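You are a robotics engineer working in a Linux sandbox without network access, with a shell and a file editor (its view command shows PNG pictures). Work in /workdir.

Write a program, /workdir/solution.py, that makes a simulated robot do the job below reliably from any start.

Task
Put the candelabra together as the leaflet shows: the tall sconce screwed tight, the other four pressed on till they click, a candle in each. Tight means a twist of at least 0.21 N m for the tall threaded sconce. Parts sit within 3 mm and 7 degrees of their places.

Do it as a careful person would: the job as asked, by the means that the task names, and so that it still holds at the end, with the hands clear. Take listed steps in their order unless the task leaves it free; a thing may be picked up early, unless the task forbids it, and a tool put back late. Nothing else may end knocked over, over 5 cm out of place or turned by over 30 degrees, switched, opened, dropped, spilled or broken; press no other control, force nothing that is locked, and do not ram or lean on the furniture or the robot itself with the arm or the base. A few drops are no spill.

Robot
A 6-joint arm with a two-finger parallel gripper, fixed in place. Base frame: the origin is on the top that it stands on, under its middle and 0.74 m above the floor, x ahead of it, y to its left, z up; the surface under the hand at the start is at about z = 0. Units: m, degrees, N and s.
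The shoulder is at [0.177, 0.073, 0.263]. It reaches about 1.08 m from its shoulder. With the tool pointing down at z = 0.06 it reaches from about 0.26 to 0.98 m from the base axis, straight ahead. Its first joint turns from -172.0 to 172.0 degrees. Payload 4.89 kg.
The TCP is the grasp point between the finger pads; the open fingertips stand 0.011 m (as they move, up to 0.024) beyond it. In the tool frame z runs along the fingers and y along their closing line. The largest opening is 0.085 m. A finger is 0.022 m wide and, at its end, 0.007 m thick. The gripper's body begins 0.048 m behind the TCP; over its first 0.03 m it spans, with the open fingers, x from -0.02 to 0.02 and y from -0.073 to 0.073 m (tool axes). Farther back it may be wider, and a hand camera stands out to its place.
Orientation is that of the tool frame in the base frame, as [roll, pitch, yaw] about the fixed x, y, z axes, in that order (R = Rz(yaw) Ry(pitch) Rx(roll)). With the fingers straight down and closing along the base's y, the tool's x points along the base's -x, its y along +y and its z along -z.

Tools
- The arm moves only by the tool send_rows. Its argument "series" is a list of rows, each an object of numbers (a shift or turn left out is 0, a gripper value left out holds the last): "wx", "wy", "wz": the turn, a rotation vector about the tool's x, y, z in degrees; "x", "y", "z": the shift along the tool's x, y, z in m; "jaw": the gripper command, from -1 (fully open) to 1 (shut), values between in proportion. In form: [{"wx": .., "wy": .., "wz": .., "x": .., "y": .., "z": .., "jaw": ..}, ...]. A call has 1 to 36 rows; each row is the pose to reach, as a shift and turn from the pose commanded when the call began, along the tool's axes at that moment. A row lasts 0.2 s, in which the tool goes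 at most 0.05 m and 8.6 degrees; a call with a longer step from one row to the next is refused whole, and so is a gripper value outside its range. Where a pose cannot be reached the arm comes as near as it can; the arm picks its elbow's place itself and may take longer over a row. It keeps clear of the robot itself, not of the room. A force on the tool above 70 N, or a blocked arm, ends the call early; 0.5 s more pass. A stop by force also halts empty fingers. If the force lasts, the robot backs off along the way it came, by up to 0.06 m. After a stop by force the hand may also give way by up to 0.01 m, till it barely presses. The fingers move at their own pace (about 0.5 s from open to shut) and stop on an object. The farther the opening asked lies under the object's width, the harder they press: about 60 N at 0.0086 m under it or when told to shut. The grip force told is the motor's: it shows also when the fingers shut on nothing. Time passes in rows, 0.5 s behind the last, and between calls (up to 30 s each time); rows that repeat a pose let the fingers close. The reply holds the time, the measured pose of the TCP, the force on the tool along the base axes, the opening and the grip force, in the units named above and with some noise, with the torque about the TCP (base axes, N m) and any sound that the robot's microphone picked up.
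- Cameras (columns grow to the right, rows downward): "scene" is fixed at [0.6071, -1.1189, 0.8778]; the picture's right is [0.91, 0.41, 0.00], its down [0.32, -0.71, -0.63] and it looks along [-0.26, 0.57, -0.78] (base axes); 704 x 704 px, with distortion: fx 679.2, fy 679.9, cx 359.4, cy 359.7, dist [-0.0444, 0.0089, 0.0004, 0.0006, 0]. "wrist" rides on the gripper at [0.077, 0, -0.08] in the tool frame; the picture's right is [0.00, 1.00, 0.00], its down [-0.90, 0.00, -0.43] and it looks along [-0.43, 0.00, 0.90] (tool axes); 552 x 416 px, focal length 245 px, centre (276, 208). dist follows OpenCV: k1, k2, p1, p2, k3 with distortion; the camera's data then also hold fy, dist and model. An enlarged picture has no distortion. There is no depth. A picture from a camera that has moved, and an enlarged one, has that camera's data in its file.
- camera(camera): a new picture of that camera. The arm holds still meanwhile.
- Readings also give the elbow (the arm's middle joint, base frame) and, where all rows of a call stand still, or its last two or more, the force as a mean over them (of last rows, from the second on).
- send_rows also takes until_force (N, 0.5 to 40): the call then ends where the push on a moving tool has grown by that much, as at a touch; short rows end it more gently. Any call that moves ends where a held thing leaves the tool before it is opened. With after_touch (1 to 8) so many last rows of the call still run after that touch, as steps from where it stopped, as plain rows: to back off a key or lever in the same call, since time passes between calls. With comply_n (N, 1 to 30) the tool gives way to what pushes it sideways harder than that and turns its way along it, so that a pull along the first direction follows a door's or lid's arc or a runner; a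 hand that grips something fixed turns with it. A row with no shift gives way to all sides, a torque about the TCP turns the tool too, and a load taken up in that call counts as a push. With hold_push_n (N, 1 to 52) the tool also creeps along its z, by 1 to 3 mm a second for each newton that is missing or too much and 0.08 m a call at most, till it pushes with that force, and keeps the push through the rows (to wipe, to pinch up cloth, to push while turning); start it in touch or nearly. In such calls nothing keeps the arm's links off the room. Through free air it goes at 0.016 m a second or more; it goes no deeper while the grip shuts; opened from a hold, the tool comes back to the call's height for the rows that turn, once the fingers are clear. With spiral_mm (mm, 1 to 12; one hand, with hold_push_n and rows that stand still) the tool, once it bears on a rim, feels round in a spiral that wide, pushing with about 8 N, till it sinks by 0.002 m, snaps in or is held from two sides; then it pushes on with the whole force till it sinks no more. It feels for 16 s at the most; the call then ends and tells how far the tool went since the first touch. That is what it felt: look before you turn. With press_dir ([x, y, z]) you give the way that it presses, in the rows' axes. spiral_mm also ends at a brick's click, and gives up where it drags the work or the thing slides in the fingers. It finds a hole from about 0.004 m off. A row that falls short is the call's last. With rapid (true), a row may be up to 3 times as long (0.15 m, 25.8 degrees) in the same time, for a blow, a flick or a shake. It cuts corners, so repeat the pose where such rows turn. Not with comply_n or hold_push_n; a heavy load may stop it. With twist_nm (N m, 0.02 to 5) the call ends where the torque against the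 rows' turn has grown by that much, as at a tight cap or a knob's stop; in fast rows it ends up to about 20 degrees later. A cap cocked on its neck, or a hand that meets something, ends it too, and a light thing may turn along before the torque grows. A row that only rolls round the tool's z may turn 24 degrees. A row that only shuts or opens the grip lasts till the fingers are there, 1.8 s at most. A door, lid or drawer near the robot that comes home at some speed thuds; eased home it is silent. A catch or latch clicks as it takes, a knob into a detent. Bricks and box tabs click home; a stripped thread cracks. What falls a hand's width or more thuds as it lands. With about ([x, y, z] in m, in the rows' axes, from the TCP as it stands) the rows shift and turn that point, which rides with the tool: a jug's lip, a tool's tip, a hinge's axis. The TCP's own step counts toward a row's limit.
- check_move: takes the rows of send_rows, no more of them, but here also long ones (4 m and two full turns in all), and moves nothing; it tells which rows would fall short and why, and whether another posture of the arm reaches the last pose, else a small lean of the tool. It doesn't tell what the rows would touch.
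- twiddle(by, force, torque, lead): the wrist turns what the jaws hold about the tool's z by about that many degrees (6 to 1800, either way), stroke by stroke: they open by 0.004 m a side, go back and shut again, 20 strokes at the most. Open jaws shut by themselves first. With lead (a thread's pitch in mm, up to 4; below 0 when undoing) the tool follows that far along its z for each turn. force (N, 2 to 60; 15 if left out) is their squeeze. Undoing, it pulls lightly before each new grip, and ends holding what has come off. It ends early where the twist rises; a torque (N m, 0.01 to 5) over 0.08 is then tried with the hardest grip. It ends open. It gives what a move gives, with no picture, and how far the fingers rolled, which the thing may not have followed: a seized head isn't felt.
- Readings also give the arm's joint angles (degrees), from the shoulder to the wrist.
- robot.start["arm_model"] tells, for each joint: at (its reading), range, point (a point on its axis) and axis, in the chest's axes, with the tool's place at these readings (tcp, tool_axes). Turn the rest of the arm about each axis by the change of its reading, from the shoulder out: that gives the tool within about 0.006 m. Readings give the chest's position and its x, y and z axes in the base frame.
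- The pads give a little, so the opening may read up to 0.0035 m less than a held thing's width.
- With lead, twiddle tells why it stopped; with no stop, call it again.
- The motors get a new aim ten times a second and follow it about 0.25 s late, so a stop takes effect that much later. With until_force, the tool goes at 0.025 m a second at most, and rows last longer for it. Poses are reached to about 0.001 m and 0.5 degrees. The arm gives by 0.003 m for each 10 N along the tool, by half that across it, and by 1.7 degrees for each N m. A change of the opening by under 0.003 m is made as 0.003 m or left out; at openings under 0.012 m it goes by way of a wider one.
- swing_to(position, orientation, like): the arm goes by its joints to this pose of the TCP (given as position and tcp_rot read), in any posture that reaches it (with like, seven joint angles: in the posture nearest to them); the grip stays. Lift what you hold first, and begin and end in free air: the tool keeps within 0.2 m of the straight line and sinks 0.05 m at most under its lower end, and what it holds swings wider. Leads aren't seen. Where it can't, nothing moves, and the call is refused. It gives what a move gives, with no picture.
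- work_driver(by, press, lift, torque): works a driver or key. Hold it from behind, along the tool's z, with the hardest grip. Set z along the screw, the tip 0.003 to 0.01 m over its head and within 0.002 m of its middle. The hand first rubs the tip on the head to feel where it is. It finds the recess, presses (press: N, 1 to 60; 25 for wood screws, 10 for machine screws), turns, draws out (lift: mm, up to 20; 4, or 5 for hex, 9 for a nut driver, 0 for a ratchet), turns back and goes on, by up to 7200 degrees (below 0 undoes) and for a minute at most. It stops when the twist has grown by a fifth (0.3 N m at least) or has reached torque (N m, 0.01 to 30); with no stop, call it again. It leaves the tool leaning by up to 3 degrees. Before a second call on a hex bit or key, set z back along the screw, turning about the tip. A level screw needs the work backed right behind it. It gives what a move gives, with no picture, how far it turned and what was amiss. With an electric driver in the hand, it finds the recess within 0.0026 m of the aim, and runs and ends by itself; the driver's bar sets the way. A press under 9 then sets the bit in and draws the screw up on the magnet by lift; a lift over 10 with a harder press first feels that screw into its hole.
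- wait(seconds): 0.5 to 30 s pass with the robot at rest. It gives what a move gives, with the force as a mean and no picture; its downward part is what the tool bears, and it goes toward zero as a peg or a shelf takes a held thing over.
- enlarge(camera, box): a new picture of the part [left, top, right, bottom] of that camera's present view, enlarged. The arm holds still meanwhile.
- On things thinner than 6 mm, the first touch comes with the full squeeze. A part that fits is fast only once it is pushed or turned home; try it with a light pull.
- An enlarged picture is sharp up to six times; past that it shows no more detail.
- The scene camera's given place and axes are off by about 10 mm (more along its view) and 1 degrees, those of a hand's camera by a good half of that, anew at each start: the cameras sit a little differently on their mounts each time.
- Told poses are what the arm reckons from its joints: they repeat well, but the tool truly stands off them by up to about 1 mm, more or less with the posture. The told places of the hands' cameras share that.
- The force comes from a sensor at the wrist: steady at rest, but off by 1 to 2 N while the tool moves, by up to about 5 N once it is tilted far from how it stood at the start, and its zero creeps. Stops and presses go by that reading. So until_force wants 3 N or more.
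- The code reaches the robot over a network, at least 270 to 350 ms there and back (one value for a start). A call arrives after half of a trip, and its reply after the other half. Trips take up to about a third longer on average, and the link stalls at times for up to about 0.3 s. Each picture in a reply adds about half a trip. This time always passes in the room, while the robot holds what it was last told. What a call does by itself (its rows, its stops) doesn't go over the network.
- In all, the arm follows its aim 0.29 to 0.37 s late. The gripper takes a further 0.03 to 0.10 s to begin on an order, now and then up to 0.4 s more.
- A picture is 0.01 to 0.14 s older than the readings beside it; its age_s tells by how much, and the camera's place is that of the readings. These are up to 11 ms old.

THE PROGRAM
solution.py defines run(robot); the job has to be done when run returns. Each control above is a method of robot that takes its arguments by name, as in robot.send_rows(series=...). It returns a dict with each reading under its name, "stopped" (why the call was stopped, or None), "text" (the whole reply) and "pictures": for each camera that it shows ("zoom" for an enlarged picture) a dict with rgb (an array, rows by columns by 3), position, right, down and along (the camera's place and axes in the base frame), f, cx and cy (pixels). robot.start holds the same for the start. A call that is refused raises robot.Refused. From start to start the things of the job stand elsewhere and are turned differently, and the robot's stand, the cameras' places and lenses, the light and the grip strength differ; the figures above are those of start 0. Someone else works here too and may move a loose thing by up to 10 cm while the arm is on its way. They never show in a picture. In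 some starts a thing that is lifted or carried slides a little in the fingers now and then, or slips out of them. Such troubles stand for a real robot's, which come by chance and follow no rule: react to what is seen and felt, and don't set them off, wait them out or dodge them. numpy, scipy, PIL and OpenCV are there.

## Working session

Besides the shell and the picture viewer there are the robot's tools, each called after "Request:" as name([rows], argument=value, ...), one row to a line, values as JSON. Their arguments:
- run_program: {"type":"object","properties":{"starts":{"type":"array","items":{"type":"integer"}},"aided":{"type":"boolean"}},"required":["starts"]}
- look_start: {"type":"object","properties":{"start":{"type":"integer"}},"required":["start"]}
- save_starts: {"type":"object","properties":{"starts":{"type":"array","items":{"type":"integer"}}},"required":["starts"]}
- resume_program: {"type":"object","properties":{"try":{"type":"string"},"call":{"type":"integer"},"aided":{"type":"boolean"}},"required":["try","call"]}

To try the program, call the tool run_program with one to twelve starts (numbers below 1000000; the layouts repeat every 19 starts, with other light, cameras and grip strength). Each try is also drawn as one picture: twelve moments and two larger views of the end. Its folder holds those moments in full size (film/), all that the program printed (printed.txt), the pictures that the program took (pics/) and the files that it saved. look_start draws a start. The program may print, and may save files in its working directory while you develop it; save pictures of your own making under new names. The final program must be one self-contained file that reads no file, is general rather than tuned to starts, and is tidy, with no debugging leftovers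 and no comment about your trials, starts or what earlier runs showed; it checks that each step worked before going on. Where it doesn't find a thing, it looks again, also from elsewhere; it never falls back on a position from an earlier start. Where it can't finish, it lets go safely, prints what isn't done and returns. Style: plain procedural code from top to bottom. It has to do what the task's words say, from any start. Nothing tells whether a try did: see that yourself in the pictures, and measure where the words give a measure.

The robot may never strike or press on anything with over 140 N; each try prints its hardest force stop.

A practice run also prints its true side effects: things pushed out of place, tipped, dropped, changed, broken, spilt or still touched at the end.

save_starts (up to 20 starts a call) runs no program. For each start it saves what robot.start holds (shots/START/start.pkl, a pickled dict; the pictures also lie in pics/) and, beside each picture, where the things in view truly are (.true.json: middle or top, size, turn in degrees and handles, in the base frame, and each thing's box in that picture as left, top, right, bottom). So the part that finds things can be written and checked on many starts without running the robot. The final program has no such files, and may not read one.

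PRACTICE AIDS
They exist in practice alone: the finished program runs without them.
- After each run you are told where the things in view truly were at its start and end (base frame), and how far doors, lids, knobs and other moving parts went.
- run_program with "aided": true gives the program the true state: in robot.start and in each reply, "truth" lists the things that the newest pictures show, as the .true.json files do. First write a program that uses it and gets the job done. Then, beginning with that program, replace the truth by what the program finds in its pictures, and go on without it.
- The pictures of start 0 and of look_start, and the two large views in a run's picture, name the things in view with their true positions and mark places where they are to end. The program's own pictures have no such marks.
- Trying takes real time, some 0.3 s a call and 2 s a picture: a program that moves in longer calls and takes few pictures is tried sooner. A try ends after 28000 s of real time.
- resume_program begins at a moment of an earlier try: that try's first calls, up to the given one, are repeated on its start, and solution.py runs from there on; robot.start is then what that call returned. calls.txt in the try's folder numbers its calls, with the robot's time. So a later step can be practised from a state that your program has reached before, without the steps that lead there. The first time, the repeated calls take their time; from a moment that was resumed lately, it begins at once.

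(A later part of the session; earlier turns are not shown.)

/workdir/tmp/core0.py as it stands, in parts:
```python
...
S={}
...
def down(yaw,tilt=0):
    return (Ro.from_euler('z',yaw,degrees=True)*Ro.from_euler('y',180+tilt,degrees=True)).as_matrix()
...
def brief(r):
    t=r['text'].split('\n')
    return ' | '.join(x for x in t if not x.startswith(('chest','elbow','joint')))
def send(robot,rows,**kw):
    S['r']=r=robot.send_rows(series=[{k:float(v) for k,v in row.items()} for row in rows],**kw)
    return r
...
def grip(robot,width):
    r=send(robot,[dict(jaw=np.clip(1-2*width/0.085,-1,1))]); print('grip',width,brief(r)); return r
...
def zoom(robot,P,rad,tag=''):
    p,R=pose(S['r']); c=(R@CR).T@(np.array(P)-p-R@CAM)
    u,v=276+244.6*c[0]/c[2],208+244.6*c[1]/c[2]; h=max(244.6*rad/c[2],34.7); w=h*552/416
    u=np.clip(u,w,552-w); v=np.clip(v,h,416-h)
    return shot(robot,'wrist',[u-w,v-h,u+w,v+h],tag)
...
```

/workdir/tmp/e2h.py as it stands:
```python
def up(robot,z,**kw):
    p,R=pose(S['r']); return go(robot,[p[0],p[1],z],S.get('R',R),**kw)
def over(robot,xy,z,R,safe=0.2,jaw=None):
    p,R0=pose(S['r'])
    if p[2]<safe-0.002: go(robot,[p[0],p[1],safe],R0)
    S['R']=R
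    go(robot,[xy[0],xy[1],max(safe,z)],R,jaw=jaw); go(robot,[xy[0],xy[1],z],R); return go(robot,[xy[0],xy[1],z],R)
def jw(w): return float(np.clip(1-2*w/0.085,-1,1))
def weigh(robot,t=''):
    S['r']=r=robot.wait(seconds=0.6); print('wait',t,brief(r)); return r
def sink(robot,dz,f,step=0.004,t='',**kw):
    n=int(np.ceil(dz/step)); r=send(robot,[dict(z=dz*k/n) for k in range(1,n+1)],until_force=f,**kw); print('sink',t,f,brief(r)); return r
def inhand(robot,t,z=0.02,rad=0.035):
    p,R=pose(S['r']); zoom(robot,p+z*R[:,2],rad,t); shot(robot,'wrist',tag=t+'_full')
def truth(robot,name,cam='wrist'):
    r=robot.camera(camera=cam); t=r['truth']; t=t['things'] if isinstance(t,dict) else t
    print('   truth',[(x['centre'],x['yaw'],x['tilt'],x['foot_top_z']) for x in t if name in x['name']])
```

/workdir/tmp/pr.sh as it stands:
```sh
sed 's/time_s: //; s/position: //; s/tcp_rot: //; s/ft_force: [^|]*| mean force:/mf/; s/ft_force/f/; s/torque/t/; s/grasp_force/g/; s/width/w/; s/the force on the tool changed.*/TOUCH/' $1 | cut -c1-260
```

```bash
cd /workdir; paste <(sed -n '172,220p' runs/012_start9/calls.txt) <(sed -n '172,220p' runs/014_start9/calls.txt); ls runs/014_start9/film runs/014_start9/pics | head -30
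```

```text
172 259.5 s wait	172 259.5 s wait
173 261.9 s swing_to	173 261.9 s swing_to
174 264.6 s swing_to	174 263.5 s swing_to
175 267.3 s swing_to	175 265.2 s swing_to
176 269.8 s swing_to	176 267.7 s swing_to
177 271.4 s swing_to	177 269.3 s swing_to
178 274.2 s send_rows	178 272.1 s send_rows
179 276.6 s send_rows	179 274.5 s send_rows
180 278.1 s send_rows	180 275.9 s send_rows
181 279.9 s send_rows	181 277.8 s send_rows
182 281.3 s send_rows	182 279.2 s send_rows
183 283.1 s send_rows	183 281.0 s send_rows
184 283.5 s enlarge	184 281.4 s enlarge
185 286.3 s send_rows	185 284.2 s send_rows
186 287.9 s send_rows	186 285.8 s send_rows
187 289.7 s send_rows	187 287.6 s send_rows
188 290.1 s enlarge	188 288.0 s enlarge
189 292.4 s send_rows	189 289.6 s send_rows
190 294.0 s send_rows	190 291.2 s send_rows
191 295.4 s wait	191 292.6 s wait
192 295.8 s enlarge	192 293.0 s enlarge
193 296.3 s camera	193 293.5 s camera
194 300.1 s send_rows	194 297.4 s send_rows
195 301.8 s send_rows	195 299.0 s send_rows
196 302.1 s camera	196 299.3 s camera
197 304.0 s send_rows	197 301.2 s send_rows
198 305.4 s wait	198 302.7 s wait
199 306.9 s send_rows	199 304.1 s send_rows
200 308.5 s send_rows	200 305.7 s send_rows
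201 308.8 s enlarge	201 306.1 s enlarge
202 311.2 s send_rows	202 308.5 s send_rows
203 311.6 s enlarge	203 308.8 s enlarge
204 316.0 s send_rows	204 313.2 s send_rows
205 318.1 s send_rows	205 315.3 s send_rows
206 320.1 s send_rows	206 317.1 s send_rows
207 321.6 s wait	207 318.6 s wait
208 321.9 s enlarge	208 318.9 s enlarge
209 322.5 s camera	209 319.4 s camera
210 325.1 s send_rows	210 322.1 s send_rows
211 326.5 s send_rows	211 323.5 s send_rows
212 327.9 s send_rows	212 324.9 s send_rows
213 328.3 s enlarge	213 325.2 s enlarge
214 328.8 s camera	214 325.8 s camera
215 330.4 s wait	215 327.4 s wait
216 332.7 s send_rows	216 328.8 s wait
217 334.2 s wait	217 329.1 s camera
218 334.6 s enlarge	218 331.1 s send_rows
219 335.1 s camera	219 331.5 s camera
	220 333.5 s send_rows
runs/014_start9/film:
00_257s.png
01_272s.png
02_272s.png
03_288s.png
04_304s.png
05_322s.png
06_322s.png
07_341s.png
08_359s.png
09_378s.png
10_378s.png
11_394s.png

runs/014_start9/pics:
257_wrist.json
257_wrist.png
259_wrist.json
259_wrist.png
261_wrist.json
261_wrist.png
263_wrist.json
263_wrist.png
265_wrist.json
265_wrist.png
268_wrist.json
268_wrist.png
270_wrist.json
270_wrist.png
272_wrist.json
```

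View /workdir/runs/014_start9/film.png

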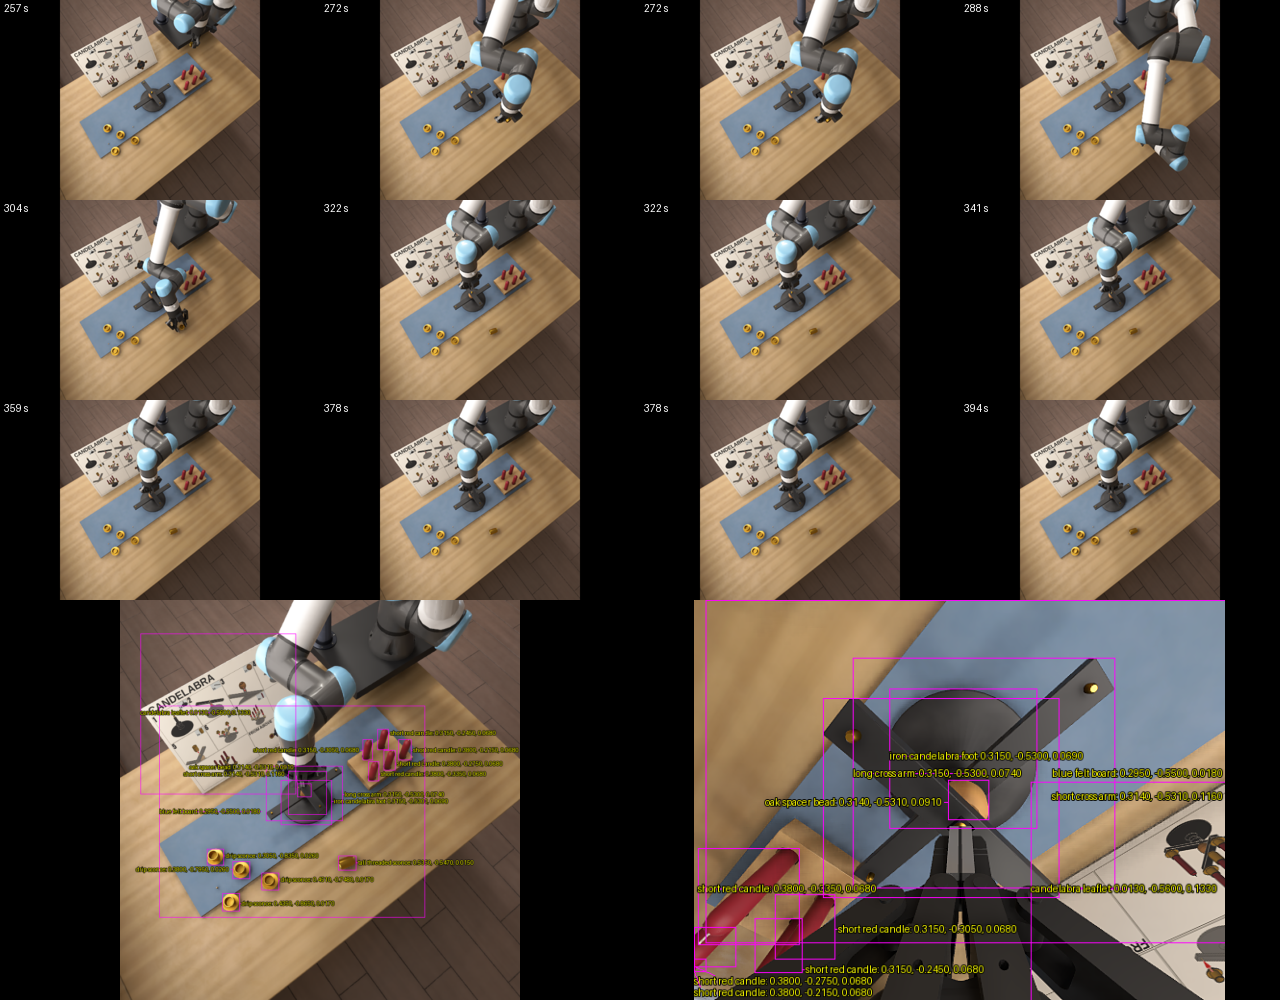

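```bash
cd /workdir; cat > tmp/e6.py <<'E'
def run(robot):
    weigh(robot); truth(robot,'tall')
    if S['r']['width']<0.01: return
    for k in range(4):
        r=send(robot,[dict(z=0.001)]*4); print(k,brief(r)); truth(robot,'tall')
        if r['ft_force'][2]>8: break
    weigh(robot); truth(robot,'tall')
    for k in range(8):
        r=send(robot,[dict(wz=10),dict(wz=20),dict(wz=28),dict(wz=28),dict(wz=28),dict(wz=28)] ,twist_nm=0.4); print(k,r['joint angles'][6],brief(r));  truth(robot,'tall')
    for k in range(5):
        S['r']=r=robot.twiddle(by=360,force=30,torque=0.35,lead=1.25); print(brief(r)); truth(robot,'tall')
        if r['stopped']: break
E
cat tmp/core0.py tmp/e2h.py tmp/e6.py > solution.py
```

```text
(no output)
```

Request:
resume_program(try="012_start9", call=219, aided=true)

```text
start 9: the program ran to its end; ended at 510 s after 38 calls; force stops 0; side effects: none; picture: runs/015_start9/film.png
truly, at the start (base frame, m): iron candelabra foot middle [0.393, -0.571, 0.069], turned -115.0 degrees; long cross arm middle [0.215, -0.77, 0.018], turned 90.0 degrees; short red candle middle [0.38, -0.335, 0.068], turned 90.0 degrees; short red candle middle [0.38, -0.275, 0.068], turned 90.0 degrees; short cross arm middle [0.22, -0.315, 0.018], turned 90.0 degrees; short red candle middle [0.38, -0.215, 0.068], turned 90.0 degrees; short red candle middle [0.315, -0.305, 0.068], turned 90.0 degrees; oak spacer bead middle [0.327, -0.729, 0.025], turned 11.0 degrees; short red candle middle [0.315, -0.245, 0.068], turned 90.0 degrees; drip sconce middle [0.305, -0.835, 0.026], turned 90.0 degrees; drip sconce middle [0.435, -0.865, 0.017], turned 141.0 degrees; drip sconce middle [0.38, -0.795, 0.026], turned 90.0 degrees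; drip sconce middle [0.451, -0.748, 0.017], turned 119.0 degrees; tall threaded sconce middle [0.237, -0.182, 0.024], turned 42.0 degrees
truly, at the end (base frame, m): iron candelabra foot middle [0.315, -0.53, 0.069], turned -90.0 degrees; long cross arm middle [0.315, -0.53, 0.073], turned 90.0 degrees; short red candle middle [0.38, -0.335, 0.068], turned 90.0 degrees; short red candle middle [0.38, -0.275, 0.068], turned 90.0 degrees; short cross arm middle [0.315, -0.53, 0.115], turned 180.0 degrees; short red candle middle [0.38, -0.215, 0.068], turned 90.0 degrees; short red candle middle [0.315, -0.305, 0.068], turned 90.0 degrees; oak spacer bead middle [0.315, -0.53, 0.091], turned 11.0 degrees; short red candle middle [0.315, -0.245, 0.068], turned 90.0 degrees; drip sconce middle [0.305, -0.835, 0.026], turned 90.0 degrees; drip sconce middle [0.436, -0.865, 0.017], turned 141.0 degrees; drip sconce middle [0.38, -0.795, 0.026], turned 90.0 degrees; drip sconce middle [0.451, -0.748, 0.017], turned 119.0 degrees; tall threaded sconce middle [0.315, -0.53, 0.138], turned -79.0 degrees; blue felt board middle [0.295, -0.55, 0.018], turned 90.0 degrees; candelabra leaflet middle [0.013, -0.56, 0.133], turned 90.0 degrees
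 -0.53, 0.146], 27.0, 1, [0.125, 0.167])]
5 90.3 time_s: 362.4 | position: [0.3136, -0.5309, 0.1628] | tcp_rot: [180.0, 0.2, 12.1] | ft_force: [-4.3, -1.2, -1.9] | mean force: [-3.92, -0.93, -1.5] | torque: [0.02, 0.08, 0.01] | width: 0.0281 | grasp_force: 45.1
   truth [([0.316, -0.53, 0.145], -2.0, 1, [0.124, 0.167])]
6 118.4 time_s: 365.1 | position: [0.3137, -0.5302, 0.1629] | tcp_rot: [179.8, 0.4, -15.9] | ft_force: [-4.6, 2.2, -1.0] | mean force: [-4.64, 2.06, -1.01] | torque: [0.16, 0.14, 0.0] | width: 0.0281 | grasp_force: 46.1
   truth [([0.316, -0.531, 0.145], -30.0, 1, [0.124, 0.167])]
7 146.4 time_s: 367.9 | position: [0.314, -0.5294, 0.1627] | tcp_rot: [-179.9, 0.4, -43.9] | ft_force: [-3.4, 3.1, -1.2] | mean force: [-3.54, 3.11, -1.16] | torque: [0.2, 0.11, 0.01] | width: 0.0281 | grasp_force: 44.8
   truth [([0.315, -0.531, 0.145], -58.0, 1, [0.124, 0.166])]
time_s: 397.7 | position: [0.3151, -0.5303, 0.1615] | tcp_rot: [-179.8, 0.6, -43.8] | ft_force: [-0.3, -0.2, -0.2] | mean force: [-0.38, -0.25, -0.2] | torque: [0.02, -0.05, 0.0] | width: 0.0429 | grasp_force: 0.2 | fingers rolled: 360.0 | strokes: 3
   truth [([0.315, -0.53, 0.142], -66.0, 0, [0.121, 0.163])]
time_s: 427.5 | position: [0.315, -0.5298, 0.1603] | tcp_rot: [179.8, 0.3, -43.6] | ft_force: [-0.1, -0.4, -0.3] | mean force: [0.03, -0.45, -0.54] | torque: [0.05, -0.02, 0.0] | width: 0.0437 | grasp_force: 0.0 | fingers rolled: 360.0 | strokes: 3
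   truth [([0.315, -0.53, 0.14], -65.0, 0, [0.119, 0.161])]
time_s: 457.4 | position: [0.3154, -0.53, 0.159] | tcp_rot: [179.8, 0.0, -43.5] | ft_force: [-0.2, -0.2, -0.2] | mean force: [-0.06, -0.15, -0.25] | torque: [0.01, -0.04, -0.01] | width: 0.0429 | grasp_force: 0.0 | fingers rolled: 360.0 | strokes: 3
   truth [([0.315, -0.53, 0.139], -64.0, 0, [0.118, 0.16])]
time_s: 487.1 | position: [0.3156, -0.5303, 0.1576] | tcp_rot: [-179.8, -0.3, -43.4] | ft_force: [-0.1, -0.2, -0.6] | mean force: [-0.13, -0.27, -0.57] | torque: [0.01, -0.02, 0.0] | width: 0.0437 | grasp_force: 0.0 | fingers rolled: 360.0 | strokes: 3
   truth [([0.315, -0.53, 0.138], -63.0, 0, [0.117, 0.159])]
time_s: 509.5 | position: [0.3156, -0.5302, 0.1576] | tcp_rot: [180.0, 0.1, 118.0] | ft_force: [0.0, -0.3, -0.2] | mean force: [0.11, -0.28, -0.07] | torque: [0.03, 0.0, 0.0] | width: 0.0437 | grasp_force: 0.1 | fingers rolled: 7.0 | strokes: 2 | stopped: the twist at the wrist rose to the torque asked for
   truth [([0.315, -0.53, 0.138], -79.0, 0, [0.117, 0.159])]
```

```bash
cd /workdir; cat runs/015_start9/printed.txt | sed 's/time_s: //; s/position: //; s/tcp_rot: //; s/ft_force: [^|]*| mean force:/mf/' | cut -c1-500
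```

```text
wait  334.3 | [0.3149, -0.5307, 0.1674] | [-179.8, -0.2, 179.9] | mf [0.12, -0.47, 0.69] | torque: [0.03, -0.02, 0.0] | width: 0.0281 | grasp_force: 45.6
   truth [([0.312, -0.531, 0.15], 166.0, 0, [0.129, 0.171])]
0 336.7 | [0.3149, -0.5307, 0.1674] | [-179.8, -0.2, 179.9] | mf [0.12, -0.4, 0.68] | torque: [0.01, -0.01, -0.01] | width: 0.0281 | grasp_force: 45.0
   truth [([0.312, -0.531, 0.15], 166.0, 0, [0.129, 0.171])]
1 339.1 | [0.3149, -0.5308, 0.1674] | [-179.8, -0.2, -180.0] | mf [-0.13, 0.2, 3.15] | torque: [0.09, -0.02, 0.0] | width: 0.0281 | grasp_force: 45.2
   truth [([0.312, -0.531, 0.15], 166.0, 0, [0.129, 0.171])]
2 341.4 | [0.3149, -0.5308, 0.1674] | [-179.8, -0.2, -180.0] | mf [-0.34, 0.81, 5.54] | torque: [0.04, -0.01, 0.0] | width: 0.0281 | grasp_force: 45.5
   truth [([0.312, -0.531, 0.15], 166.0, 0, [0.129, 0.171])]
3 343.8 | [0.3149, -0.5308, 0.1674] | [-179.8, -0.2, -180.0] | mf [-0.54, 1.55, 7.92] | torque: [0.13, 0.0, 0.0] | width: 0.0281 | grasp_force: 45.1
   truth [([0.312, -0.531, 0.15], 166.0, 0, [0.129, 0.171])]
wait  345.8 | [0.3149, -0.5309, 0.1674] | [-179.8, -0.2, -180.0] | mf [-0.54, 1.47, 7.87] | torque: [0.11, -0.04, 0.0] | width: 0.0281 | grasp_force: 44.9
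   truth [([0.312, -0.531, 0.15], 166.0, 0, [0.129, 0.171])]
0 -49.9 348.6 | [0.3153, -0.5308, 0.1674] | [-180.0, -0.1, 152.4] | mf [-0.41, 3.07, 10.25] | torque: [0.15, -0.04, 0.02] | width: 0.0281 | grasp_force: 45.4
   truth [([0.313, -0.529, 0.15], 139.0, 0, [0.129, 0.171])]
1 -21.6 351.3 | [0.3163, -0.5316, 0.1637] | [180.0, 0.6, 124.2] | mf [3.46, -4.19, -0.14] | torque: [-0.16, -0.18, 0.01] | width: 0.0281 | grasp_force: 45.0
   truth [([0.314, -0.53, 0.146], 110.0, 1, [0.125, 0.168])]
2 6.1 354.1 | [0.3154, -0.5316, 0.1632] | [-179.9, 0.7, 96.4] | mf [1.05, -4.04, -2.19] | torque: [-0.12, -0.05, 0.0] | width: 0.0281 | grasp_force: 45.4
   truth [([0.315, -0.529, 0.146], 83.0, 1, [0.125, 0.167])]
3 34.3 356.8 | [0.3146, -0.5318, 0.1633] | [179.7, 0.5, 68.1] | mf [-0.56, -5.34, -2.72] | torque: [-0.1, -0.03, 0.01] | width: 0.0281 | grasp_force: 46.1
   truth [([0.315, -0.529, 0.146], 54.0, 1, [0.125, 0.167])]
4 62.1 359.6 | [0.3142, -0.5314, 0.1631] | [-180.0, 0.5, 40.5] | mf [-1.5, -3.08, -2.11] | torque: [-0.01, 0.05, 0.01] | width: 0.0281 | grasp_force: 45.8
   truth [([0.315, -0.53, 0.146], 27.0, 1, [0.125, 0.167])]
5 90.3 362.4 | [0.3136, -0.5309, 0.1628] | [180.0, 0.2, 12.1] | mf [-3.92, -0.93, -1.5] | torque: [0.02, 0.08, 0.01] | width: 0.0281 | grasp_force: 45.1
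   truth [([0.316, -0.53, 0.145], -2.0, 1, [0.124, 0.167])]
6 118.4 365.1 | [0.3137, -0.5302, 0.1629] | [179.8, 0.4, -15.9] | mf [-4.64, 2.06, -1.01] | torque: [0.16, 0.14, 0.0] | width: 0.0281 | grasp_force: 46.1
   truth [([0.316, -0.531, 0.145], -30.0, 1, [0.124, 0.167])]
7 146.4 367.9 | [0.314, -0.5294, 0.1627] | [-179.9, 0.4, -43.9] | mf [-3.54, 3.11, -1.16] | torque: [0.2, 0.11, 0.01] | width: 0.0281 | grasp_force: 44.8
   truth [([0.315, -0.531, 0.145], -58.0, 1, [0.124, 0.166])]
397.7 | [0.3151, -0.5303, 0.1615] | [-179.8, 0.6, -43.8] | mf [-0.38, -0.25, -0.2] | torque: [0.02, -0.05, 0.0] | width: 0.0429 | grasp_force: 0.2 | fingers rolled: 360.0 | strokes: 3
   truth [([0.315, -0.53, 0.142], -66.0, 0, [0.121, 0.163])]
427.5 | [0.315, -0.5298, 0.1603] | [179.8, 0.3, -43.6] | mf [0.03, -0.45, -0.54] | torque: [0.05, -0.02, 0.0] | width: 0.0437 | grasp_force: 0.0 | fingers rolled: 360.0 | strokes: 3
   truth [([0.315, -0.53, 0.14], -65.0, 0, [0.119, 0.161])]
457.4 | [0.3154, -0.53, 0.159] | [179.8, 0.0, -43.5] | mf [-0.06, -0.15, -0.25] | torque: [0.01, -0.04, -0.01] | width: 0.0429 | grasp_force: 0.0 | fingers rolled: 360.0 | strokes: 3
   truth [([0.315, -0.53, 0.139], -64.0, 0, [0.118, 0.16])]
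487.1 | [0.3156, -0.5303, 0.1576] | [-179.8, -0.3, -43.4] | mf [-0.13, -0.27, -0.57] | torque: [0.01, -0.02, 0.0] | width: 0.0437 | grasp_force: 0.0 | fingers rolled: 360.0 | strokes: 3
   truth [([0.315, -0.53, 0.138], -63.0, 0, [0.117, 0.159])]
509.5 | [0.3156, -0.5302, 0.1576] | [180.0, 0.1, 118.0] | mf [0.11, -0.28, -0.07] | torque: [0.03, 0.0, 0.0] | width: 0.0437 | grasp_force: 0.1 | fingers rolled: 7.0 | strokes: 2 | stopped: the twist at the wrist rose to the torque asked for
   truth [([0.315, -0.53, 0.138], -79.0, 0, [0.117, 0.159])]
```

```bash
cd /workdir; tail -2 runs/015_start9/calls.txt; cat > tmp/e7.py <<'E'
def run(robot):
    weigh(robot); truth(robot,'tall'); grip(robot,0)
    for k in range(3):
        r=send(robot,[dict(wz=1.0)]*5); print(brief(r))
    r=send(robot,[dict(wz=-3)]*3); grip(robot,0.05); up(robot,0.25); truth(robot,'tall')
    F=np.array([0.3151,-0.5305])
    for k,(C,z0,pin,top,yaw) in enumerate([((0.3056,-0.8352),0.009,F+[0,-0.11],0.0755,90),((0.3806,-0.7952),0.009,F+[0.0015,0.11],0.0755,-90),((0.4516,-0.7482),0.0,F+[0.076,0.003],0.1175,180)]):
        over(robot,C,z0+0.06,down(90),jaw=jw(0.042),safe=0.24); up(robot,z0+0.041,until_force=6,quiet=False); grip(robot,0); up(robot,0.15); weigh(robot); inhand(robot,'drip'); truth(robot,'drip')
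        over(robot,pin,top+0.055,down(yaw),safe=0.24); weigh(robot); inhand(robot,'drip',0.04); truth(robot,'drip')
        sink(robot,0.016,4); weigh(robot); truth(robot,'drip')
        if k==0:
            for j in range(16):
                r=send(robot,[dict(z=0.001)]*3); print(j,brief(r))
                if r['ft_force'][2]>42 or 'click' in r['text']: break
        elif k==1:
            sink(robot,0.02,35,step=0.001)
        else:
            r=send(robot,[{}]*4,hold_push_n=30,spiral_mm=4); print(brief(r))
        weigh(robot); truth(robot,'drip')
        r=send(robot,[dict(z=-0.002)]*3); print(brief(r))
        grip(robot,0.042); up(robot,0.24); truth(robot,'drip')
E
cat tmp/core0.py tmp/e2h.py tmp/e7.py > solution.py
```

```text
256 509.5 s twiddle
257 509.8 s camera
```

Request:
resume_program(try="015_start9", call=257, aided=true)

```text
start 9: the program ran to its end; ended at 696 s after 114 calls; force stops 0; side effects: none; picture: runs/016_start9/film.png
truly, at the start (base frame, m): iron candelabra foot middle [0.393, -0.571, 0.069], turned -115.0 degrees; long cross arm middle [0.215, -0.77, 0.018], turned 90.0 degrees; short red candle middle [0.38, -0.335, 0.068], turned 90.0 degrees; short red candle middle [0.38, -0.275, 0.068], turned 90.0 degrees; short cross arm middle [0.22, -0.315, 0.018], turned 90.0 degrees; short red candle middle [0.38, -0.215, 0.068], turned 90.0 degrees; short red candle middle [0.315, -0.305, 0.068], turned 90.0 degrees; oak spacer bead middle [0.327, -0.729, 0.025], turned 11.0 degrees; short red candle middle [0.315, -0.245, 0.068], turned 90.0 degrees; drip sconce middle [0.305, -0.835, 0.026], turned 90.0 degrees; drip sconce middle [0.435, -0.865, 0.017], turned 141.0 degrees; drip sconce middle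 [0.38, -0.795, 0.026], turned 90.0 degrees; drip sconce middle [0.451, -0.748, 0.017], turned 119.0 degrees; tall threaded sconce middle [0.237, -0.182, 0.024], turned 42.0 degrees
truly, at the end (base frame, m): iron candelabra foot middle [0.315, -0.531, 0.069], turned -90.0 degrees; long cross arm middle [0.315, -0.531, 0.073], turned 90.0 degrees; short red candle middle [0.38, -0.335, 0.068], turned 90.0 degrees; short red candle middle [0.38, -0.275, 0.068], turned 90.0 degrees; short cross arm middle [0.315, -0.531, 0.115], turned 180.0 degrees; short red candle middle [0.38, -0.215, 0.068], turned 90.0 degrees; short red candle middle [0.315, -0.305, 0.068], turned 90.0 degrees; oak spacer bead middle [0.315, -0.531, 0.091], turned 11.0 degrees; short red candle middle [0.315, -0.245, 0.068], turned 90.0 degrees; drip sconce middle [0.314, -0.641, 0.093], turned 89.0 degrees; drip sconce middle [0.436, -0.865, 0.017], turned 141.0 degrees; drip sconce middle [0.316, -0.421, 0.092], turned -90.0 degrees; drip sconce middle [0.391, -0.532, 0.135], turned -151.0 degrees; tall threaded sconce middle [0.315, -0.531, 0.138], turned -78.0 degrees; blue felt board middle [0.295, -0.55, 0.018], turned 90.0 degrees; candelabra leaflet middle [0.013, -0.56, 0.133], turned 90.0 degrees
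que: [-0.03, -0.03, 0.02] | width: 0.0276 | grasp_force: 45.8
   truth [([0.314, -0.641, 0.093], 89.0, 0, [0.076, 0.109]), ([0.436, -0.865, 0.017], 141.0, 1, [0.0, 0.033]), ([0.315, -0.421, 0.092], -90.0, 0, [0.075, 0.108]), ([0.39, -0.528, 0.148], -151.0, 1, [0.132, 0.165])]
sink  4 time_s: 679.8 | position: [0.3909, -0.5279, 0.1647] | tcp_rot: [179.8, 0.1, 0.0] | ft_force: [0.1, 0.3, 1.3] | torque: [-0.02, 0.02, 0.02] | width: 0.0276 | grasp_force: 45.2 | stopped in row 4: the force on the tool changed by as much as was asked; the commanded pose now lies on the row's line, as far along as the tool got
wait  time_s: 681.3 | position: [0.3909, -0.5279, 0.1647] | tcp_rot: [179.8, 0.1, 0.0] | ft_force: [0.0, 0.0, 1.0] | mean force: [0.03, 0.06, 0.95] | torque: [-0.01, 0.01, 0.03] | width: 0.0276 | grasp_force: 46.1
   truth [([0.314, -0.641, 0.093], 89.0, 0, [0.076, 0.109]), ([0.436, -0.865, 0.017], 141.0, 1, [0.0, 0.033]), ([0.315, -0.421, 0.092], -90.0, 0, [0.075, 0.108]), ([0.39, -0.528, 0.14], -151.0, 0, [0.124, 0.157])]
time_s: 688.5 | position: [0.3913, -0.5318, 0.159] | tcp_rot: [179.8, -0.1, 0.0] | ft_force: [0.7, -0.2, 2.5] | mean force: [-0.36, 0.88, 8.43] | torque: [0.0, 0.06, 0.01] | width: 0.0276 | grasp_force: 46.1 | the tool went since the first touch: [0.0005, -0.0041, -0.0058] | stopped in row 4: it sank and bears again, or is held from two sides; the commanded pose is now the measured one
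wait  time_s: 690.0 | position: [0.3914, -0.5319, 0.159] | tcp_rot: [179.8, -0.1, 0.0] | ft_force: [0.2, 0.1, 1.7] | mean force: [0.03, 0.19, 1.71] | torque: [0.01, 0.05, 0.01] | width: 0.0276 | grasp_force: 45.9
   truth [([0.314, -0.641, 0.093], 89.0, 0, [0.076, 0.109]), ([0.436, -0.865, 0.017], 141.0, 1, [0.0, 0.033]), ([0.316, -0.421, 0.092], -90.0, 0, [0.075, 0.108]), ([0.391, -0.532, 0.135], -151.0, 0, [0.118, 0.151])]
time_s: 692.1 | position: [0.3915, -0.5319, 0.1601] | tcp_rot: [179.7, -0.1, 0.0] | ft_force: [0.3, 0.0, -0.1] | mean force: [0.23, 0.04, -0.14] | torque: [0.0, 0.02, 0.01] | width: 0.0276 | grasp_force: 46.3
grip 0.042 time_s: 693.6 | position: [0.3915, -0.532, 0.1601] | tcp_rot: [179.7, -0.1, 0.0] | ft_force: [0.4, -0.2, 0.3] | mean force: [0.23, 0.01, 0.33] | torque: [0.01, 0.05, 0.01] | width: 0.0424 | grasp_force: 0.1
   truth [([0.314, -0.641, 0.093], 89.0, 0, [0.076, 0.109]), ([0.436, -0.865, 0.017], 141.0, 1, [0.0, 0.033]), ([0.316, -0.421, 0.092], -90.0, 0, [0.075, 0.108]), ([0.391, -0.532, 0.135], -151.0, 0, [0.118, 0.151])]
```

```bash
cd /workdir; cat > tmp/pr.sh <<'E'
sed 's/time_s: //; s/position: //; s/tcp_rot: //; s/ft_force: [^|]*| mean force:/mf/; s/ft_force/f/; s/torque:/t/; s/grasp_force/g/; s/width/w/; s/the force on the tool changed[^|]*/TOUCH/' $1 | cut -c1-420
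E
bash tmp/pr.sh runs/016_start9/printed.txt
```

```text
wait  511.5 | [0.3154, -0.5302, 0.1575] | [180.0, 0.1, 118.0] | mf [0.14, -0.19, -0.12] | t [0.03, 0.02, 0.0] | w: 0.0437 | g: 0.1
   truth [([0.315, -0.53, 0.138], -79.0, 0, [0.117, 0.159])]
grip 0 513.4 | [0.3154, -0.5302, 0.1577] | [180.0, 0.1, 118.0] | mf [0.13, -0.08, 0.35] | t [0.14, -0.09, 0.08] | w: 0.0281 | g: 46.2
515.5 | [0.3154, -0.5302, 0.1577] | [179.9, 0.2, 117.4] | mf [-0.16, -0.27, 0.1] | t [0.23, -0.35, 0.2] | w: 0.0281 | g: 45.7
517.5 | [0.3154, -0.5302, 0.1577] | [179.9, 0.2, 116.3] | mf [-0.4, -0.28, 0.04] | t [0.16, -0.2, 0.26] | w: 0.0281 | g: 45.6
519.5 | [0.3153, -0.5301, 0.1577] | [179.9, 0.2, 115.4] | mf [-0.79, 0.02, 0.01] | t [-0.01, 0.23, 0.45] | w: 0.0281 | g: 46.0
grip 0.05 522.5 | [0.3153, -0.5301, 0.1577] | [179.8, 0.2, 118.0] | mf [-0.18, -0.41, -0.06] | t [0.05, -0.04, 0.0] | w: 0.0504 | g: 0.0
   truth [([0.315, -0.53, 0.138], -78.0, 0, [0.117, 0.159])]
go [ 0.3055 -0.8353  0.05  ] 535.8 | [0.3057, -0.8352, 0.0506] | [179.8, 0.2, -89.7] | f: [-0.4, -0.6, 0.7] | t [0.07, -0.06, 0.02] | w: 0.0424 | g: 0.0
grip 0 537.2 | [0.3058, -0.8351, 0.0506] | [179.8, 0.1, -89.6] | mf [-0.44, -0.35, 0.81] | t [0.04, -0.08, 0.01] | w: 0.0276 | g: 46.1
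wait  540.5 | [0.3059, -0.835, 0.1493] | [179.9, 0.0, -90.2] | mf [-0.24, -0.49, -0.84] | t [0.07, -0.04, -0.01] | w: 0.0276 | g: 45.8
   truth [([0.305, -0.835, 0.124], 89.0, 0, [0.108, 0.141]), ([0.436, -0.865, 0.017], 141.0, 1, [0.0, 0.034]), ([0.38, -0.795, 0.026], 90.0, 0, [0.009, 0.042]), ([0.451, -0.748, 0.017], 119.0, 0, [0.0, 0.033])]
wait  550.9 | [0.3147, -0.6411, 0.1302] | [179.8, 0.0, -90.0] | mf [-0.16, -0.04, -0.21] | t [0.01, -0.04, 0.01] | w: 0.0276 | g: 46.3
   truth [([0.314, -0.641, 0.106], 90.0, 0, [0.089, 0.122]), ([0.436, -0.865, 0.017], 141.0, 1, [0.0, 0.034]), ([0.38, -0.795, 0.026], 90.0, 0, [0.009, 0.042]), ([0.451, -0.748, 0.017], 119.0, 0, [0.0, 0.033])]
sink  4 554.4 | [0.3146, -0.6401, 0.1198] | [179.8, 0.0, -90.0] | f: [-0.5, 0.4, -0.6] | t [0.09, -0.04, 0.0] | w: 0.0276 | g: 46.6 | stopped in row 4: TOUCH
wait  555.8 | [0.3146, -0.6402, 0.12] | [179.8, 0.0, -90.0] | mf [-0.35, 0.4, -0.63] | t [0.07, -0.04, 0.0] | w: 0.0276 | g: 45.9
   truth [([0.314, -0.64, 0.095], 90.0, 0, [0.078, 0.112]), ([0.436, -0.865, 0.017], 141.0, 1, [0.0, 0.034]), ([0.38, -0.795, 0.026], 90.0, 0, [0.009, 0.042]), ([0.451, -0.748, 0.017], 119.0, 0, [0.0, 0.033])]
0 558.0 | [0.3146, -0.6401, 0.1198] | [179.8, 0.0, -90.0] | mf [-0.29, 0.09, -0.25] | t [0.03, -0.08, 0.0] | w: 0.0276 | g: 45.6
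1 559.6 | [0.3144, -0.6403, 0.1182] | [179.8, 0.0, -90.0] | mf [-0.26, -0.29, -0.24] | t [0.09, -0.02, 0.0] | w: 0.0276 | g: 45.7
2 561.2 | [0.3146, -0.6402, 0.1175] | [179.8, 0.0, -90.0] | mf [-0.15, -0.05, 0.87] | t [0.03, -0.01, 0.01] | w: 0.0276 | g: 46.0
3 562.9 | [0.3146, -0.6402, 0.1175] | [179.8, 0.0, -90.0] | mf [-0.24, 0.26, 3.0] | t [0.04, -0.03, 0.01] | w: 0.0276 | g: 45.9
4 564.5 | [0.3147, -0.6402, 0.1174] | [179.8, 0.0, -90.0] | mf [-0.39, 0.87, 5.28] | t [0.02, -0.01, 0.01] | w: 0.0276 | g: 46.0
5 566.1 | [0.3147, -0.6402, 0.1174] | [179.8, 0.0, -90.0] | mf [-0.53, 1.59, 7.47] | t [0.08, -0.03, 0.01] | w: 0.0276 | g: 45.8
6 567.7 | [0.3147, -0.6403, 0.1174] | [179.8, 0.0, -90.0] | mf [-0.66, 2.3, 9.54] | t [0.11, 0.01, 0.01] | w: 0.0276 | g: 45.6
7 569.3 | [0.3147, -0.6403, 0.1174] | [179.8, 0.0, -90.0] | mf [-0.87, 3.12, 11.74] | t [0.1, -0.02, 0.01] | w: 0.0276 | g: 46.1
8 571.0 | [0.3147, -0.6404, 0.1173] | [179.8, 0.0, -90.0] | mf [-1.09, 3.87, 13.88] | t [0.16, -0.05, 0.0] | w: 0.0276 | g: 45.8
9 572.6 | [0.3148, -0.6404, 0.1173] | [179.8, 0.0, -90.0] | mf [-1.28, 4.57, 16.11] | t [0.18, -0.01, 0.01] | w: 0.0276 | g: 45.4
10 574.2 | [0.3148, -0.6405, 0.1173] | [179.8, 0.0, -90.0] | mf [-1.48, 5.28, 18.15] | t [0.18, 0.0, 0.0] | w: 0.0276 | g: 45.6
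11 575.8 | [0.3148, -0.6406, 0.1172] | [179.8, 0.0, -90.0] | mf [-1.62, 5.97, 20.38] | t [0.21, 0.01, 0.01] | w: 0.0276 | g: 45.8
12 577.4 | [0.3148, -0.6407, 0.1172] | [179.8, 0.0, -90.0] | mf [-1.86, 6.83, 22.64] | t [0.22, -0.03, 0.0] | w: 0.0276 | g: 46.0
13 579.1 | [0.3147, -0.6409, 0.1172] | [179.8, 0.0, -90.0] | mf [-1.94, 7.28, 24.43] | t [0.26, 0.01, 0.01] | w: 0.0276 | g: 46.1
14 580.7 | [0.3148, -0.6411, 0.1171] | [179.8, -0.1, -90.0] | mf [-2.16, 7.82, 26.46] | t [0.24, 0.0, 0.01] | w: 0.0276 | g: 45.3
15 582.3 | [0.3148, -0.6411, 0.1171] | [179.8, -0.1, -90.0] | mf [-2.02, 7.7, 26.63] | t [0.23, -0.03, 0.01] | w: 0.0276 | g: 45.8
wait  583.8 | [0.3149, -0.6413, 0.117] | [179.8, -0.2, -90.0] | mf [-1.78, 7.17, 26.31] | t [0.21, -0.01, 0.0] | w: 0.0276 | g: 45.6
   truth [([0.314, -0.641, 0.092], 90.0, 1, [0.076, 0.109]), ([0.436, -0.865, 0.017], 141.0, 1, [0.0, 0.033]), ([0.38, -0.795, 0.026], 90.0, 0, [0.009, 0.042]), ([0.451, -0.748, 0.017], 119.0, 0, [0.0, 0.033])]
585.9 | [0.3149, -0.6411, 0.1171] | [179.9, -0.4, -90.0] | mf [-1.2, 4.11, 24.41] | t [0.05, -0.06, 0.01] | w: 0.0276 | g: 45.6
grip 0.042 588.2 | [0.3149, -0.6409, 0.1174] | [179.9, -0.4, -90.0] | mf [-0.08, -0.27, 0.48] | t [0.05, -0.04, 0.01] | w: 0.0424 | g: 0.1
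   truth [([0.314, -0.641, 0.093], 90.0, 0, [0.076, 0.109]), ([0.436, -0.865, 0.017], 141.0, 1, [0.0, 0.034]), ([0.38, -0.795, 0.026], 90.0, 0, [0.009, 0.042]), ([0.451, -0.748, 0.017], 119.0, 0, [0.0, 0.033])]
go [ 0.3811 -0.7953  0.05  ] 599.8 | [0.381, -0.7948, 0.0499] | [-179.6, -0.1, -90.0] | f: [-0.1, 0.1, 0.5] | t [-0.02, -0.03, 0.01] | w: 0.0424 | g: 0.1
grip 0 601.9 | [0.381, -0.7949, 0.0501] | [-179.6, -0.2, -90.0] | mf [-0.05, -0.15, 0.55] | t [-0.01, -0.04, 0.01] | w: 0.0276 | g: 45.8
wait  605.2 | [0.3814, -0.795, 0.1499] | [-180.0, 0.1, -90.0] | mf [-0.32, -0.15, -0.85] | t [0.01, -0.06, 0.0] | w: 0.0276 | g: 45.8
   truth [([0.314, -0.641, 0.093], 90.0, 0, [0.076, 0.109]), ([0.436, -0.865, 0.017], 141.0, 1, [0.0, 0.034]), ([0.381, -0.795, 0.125], 90.0, 0, [0.108, 0.142]), ([0.451, -0.748, 0.017], 119.0, 0, [0.0, 0.033])]
wait  620.4 | [0.3163, -0.4211, 0.1303] | [179.9, -0.2, 89.8] | mf [-0.15, -0.1, -0.04] | t [0.0, -0.06, 0.01] | w: 0.0276 | g: 45.4
   truth [([0.314, -0.641, 0.093], 90.0, 0, [0.076, 0.109]), ([0.436, -0.865, 0.017], 141.0, 1, [0.0, 0.034]), ([0.316, -0.42, 0.106], -90.0, 0, [0.089, 0.123]), ([0.451, -0.748, 0.017], 119.0, 0, [0.0, 0.033])]
sink  4 623.9 | [0.3156, -0.4213, 0.1196] | [179.9, -0.2, 89.8] | f: [-0.8, -0.1, 0.0] | t [0.0, -0.09, 0.0] | w: 0.0276 | g: 45.7 | stopped in row 4: TOUCH
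wait  625.3 | [0.3158, -0.4209, 0.1199] | [180.0, 0.0, 89.8] | mf [-1.52, -0.88, -0.06] | t [-0.07, 0.0, 0.0] | w: 0.0276 | g: 45.8
   truth [([0.314, -0.641, 0.093], 90.0, 0, [0.076, 0.109]), ([0.436, -0.865, 0.017], 141.0, 1, [0.0, 0.033]), ([0.315, -0.42, 0.096], -90.0, 0, [0.079, 0.112]), ([0.451, -0.748, 0.017], 119.0, 0, [0.0, 0.033])]
sink  35 630.9 | [0.3155, -0.4219, 0.1113] | [180.0, 0.1, 89.8] | f: [-5.3, 4.8, 29.0] | t [0.11, 0.07, -0.01] | w: 0.0276 | g: 45.6 | heard: snap
wait  632.3 | [0.3157, -0.422, 0.1113] | [180.0, 0.1, 89.8] | mf [-5.03, 4.61, 28.83] | t [0.13, 0.04, -0.04] | w: 0.0276 | g: 45.8
   truth [([0.314, -0.641, 0.093], 89.0, 0, [0.076, 0.109]), ([0.436, -0.865, 0.017], 141.0, 1, [0.0, 0.033]), ([0.315, -0.421, 0.091], -90.0, 0, [0.075, 0.108]), ([0.451, -0.748, 0.017], 119.0, 0, [0.0, 0.033])]
634.5 | [0.3159, -0.4221, 0.1114] | [180.0, 0.1, 89.7] | mf [-5.22, 4.78, 26.06] | t [0.09, 0.04, -0.04] | w: 0.0276 | g: 45.4
grip 0.042 637.2 | [0.3159, -0.4222, 0.1114] | [179.9, 0.1, 89.7] | mf [-0.37, -0.18, 0.25] | t [0.0, -0.06, 0.01] | w: 0.0424 | g: 0.1
   truth [([0.314, -0.641, 0.093], 89.0, 0, [0.076, 0.109]), ([0.436, -0.865, 0.017], 141.0, 1, [0.0, 0.033]), ([0.315, -0.421, 0.092], -90.0, 0, [0.075, 0.108]), ([0.451, -0.748, 0.017], 119.0, 0, [0.0, 0.033])]
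go [ 0.4519 -0.7479  0.041 ] 653.7 | [0.4515, -0.7483, 0.0414] | [179.8, -0.3, -90.0] | f: [-0.1, 0.0, 0.5] | t [0.0, -0.03, 0.01] | w: 0.0424 | g: 0.1
grip 0 656.0 | [0.4515, -0.7483, 0.0414] | [179.8, -0.3, -90.0] | mf [-0.3, -0.05, 0.4] | t [0.02, -0.03, 0.0] | w: 0.0276 | g: 46.5
wait  659.2 | [0.4514, -0.7486, 0.1494] | [-179.9, 0.2, -90.0] | mf [-0.26, -0.28, -1.06] | t [-0.01, -0.07, 0.01] | w: 0.0276 | g: 45.6
   truth [([0.314, -0.641, 0.093], 89.0, 0, [0.076, 0.109]), ([0.436, -0.865, 0.017], 141.0, 1, [0.0, 0.033]), ([0.315, -0.421, 0.092], -90.0, 0, [0.075, 0.108]), ([0.451, -0.748, 0.125], 119.0, 1, [0.108, 0.142])]
wait  676.5 | [0.3907, -0.5278, 0.1728] | [179.8, 0.1, 0.0] | mf [-0.2, -0.06, -0.01] | t [-0.03, -0.03, 0.02] | w: 0.0276 | g: 45.8
   truth [([0.314, -0.641, 0.093], 89.0, 0, [0.076, 0.109]), ([0.436, -0.865, 0.017], 141.0, 1, [0.0, 0.033]), ([0.315, -0.421, 0.092], -90.0, 0, [0.075, 0.108]), ([0.39, -0.528, 0.148], -151.0, 1, [0.132, 0.165])]
sink  4 679.8 | [0.3909, -0.5279, 0.1647] | [179.8, 0.1, 0.0] | f: [0.1, 0.3, 1.3] | t [-0.02, 0.02, 0.02] | w: 0.0276 | g: 45.2 | stopped in row 4: TOUCH
wait  681.3 | [0.3909, -0.5279, 0.1647] | [179.8, 0.1, 0.0] | mf [0.03, 0.06, 0.95] | t [-0.01, 0.01, 0.03] | w: 0.0276 | g: 46.1
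   truth [([0.314, -0.641, 0.093], 89.0, 0, [0.076, 0.109]), ([0.436, -0.865, 0.017], 141.0, 1, [0.0, 0.033]), ([0.315, -0.421, 0.092], -90.0, 0, [0.075, 0.108]), ([0.39, -0.528, 0.14], -151.0, 0, [0.124, 0.157])]
688.5 | [0.3913, -0.5318, 0.159] | [179.8, -0.1, 0.0] | mf [-0.36, 0.88, 8.43] | t [0.0, 0.06, 0.01] | w: 0.0276 | g: 46.1 | the tool went since the first touch: [0.0005, -0.0041, -0.0058] | stopped in row 4: it sank and bears again, or is held from two sides; the commanded pose is now the measured one
wait  690.0 | [0.3914, -0.5319, 0.159] | [179.8, -0.1, 0.0] | mf [0.03, 0.19, 1.71] | t [0.01, 0.05, 0.01] | w: 0.0276 | g: 45.9
   truth [([0.314, -0.641, 0.093], 89.0, 0, [0.076, 0.109]), ([0.436, -0.865, 0.017], 141.0, 1, [0.0, 0.033]), ([0.316, -0.421, 0.092], -90.0, 0, [0.075, 0.108]), ([0.391, -0.532, 0.135], -151.0, 0, [0.118, 0.151])]
692.1 | [0.3915, -0.5319, 0.1601] | [179.7, -0.1, 0.0] | mf [0.23, 0.04, -0.14] | t [0.0, 0.02, 0.01] | w: 0.0276 | g: 46.3
grip 0.042 693.6 | [0.3915, -0.532, 0.1601] | [179.7, -0.1, 0.0] | mf [0.23, 0.01, 0.33] | t [0.01, 0.05, 0.01] | w: 0.0424 | g: 0.1
   truth [([0.314, -0.641, 0.093], 89.0, 0, [0.076, 0.109]), ([0.436, -0.865, 0.017], 141.0, 1, [0.0, 0.033]), ([0.316, -0.421, 0.092], -90.0, 0, [0.075, 0.108]), ([0.391, -0.532, 0.135], -151.0, 0, [0.118, 0.151])]
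```

```bash
cd /workdir; tail -1 runs/016_start9/calls.txt; cat > tmp/e8.py <<'E'
def pull(robot):
    weigh(robot,'pre'); r=send(robot,[dict(z=-0.001),dict(z=-0.002),dict(z=-0.002),dict(z=-0.002),dict(z=-0.002)]); print('pull',brief(r))
    r=send(robot,[dict(z=0.001),dict(z=0.002),dict(z=0.002),dict(z=0.002)]); print('back',brief(r))
def run(robot):
    weigh(robot)
    for k,(pin,top,yaw) in enumerate([((0.3148,-0.6412),0.0755,90),((0.3915,-0.532),0.1175,180)]):
        over(robot,pin,top+0.05,down(yaw),jaw=jw(0.04),safe=0.24); up(robot,top+0.039); grip(robot,0); pull(robot)
        for j in range(22):
            r=send(robot,[dict(z=0.0015)]*3,**({} if k==0 else dict(comply_n=2))); print(j,brief(r))
            if r['ft_force'][2]>46 or 'heard' in r['text']: break
        print(r.keys()); truth(robot,'')
        for j in range(5):
            f=S['r']['ft_force'][2]
            if abs(f)<1.5: break
            r=send(robot,[dict(z=-0.0003*f)]*4); print('ease',brief(r))
        pull(robot)
        grip(robot,0.042); up(robot,0.24); truth(robot,'drip')
    for k,(C,pin,top,yaw) in enumerate([((0.3806,-0.3352),(0.3148,-0.6412),0.0755+0.011,90),((0.3156,-0.3052),(0.3155,-0.5312),0.117+0.012,90)]):
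        over(robot,C,0.16,down(90),jaw=jw(0.036),safe=0.24); zoom(robot,[*C,0.1],0.04); up(robot,0.105,until_force=6,quiet=False); grip(robot,0.018 if k==0 else 0); up(robot,0.16); weigh(robot); inhand(robot,'candle',0.03,0.06); truth(robot,'candle')
        over(robot,pin,top+0.092+0.04,down(yaw),safe=0.3); inhand(robot,'candle',0.1,0.04)
        sink(robot,0.06,4); weigh(robot); truth(robot,'candle'); inhand(robot,'candle',0.09,0.04); grip(robot,0.036); up(robot,0.3); truth(robot,'candle');  inhand(robot,'candle',0.13,0.08)
E
cat tmp/core0.py tmp/e2h.py tmp/e8.py > solution.py
```

```text
371 695.5 s camera
```

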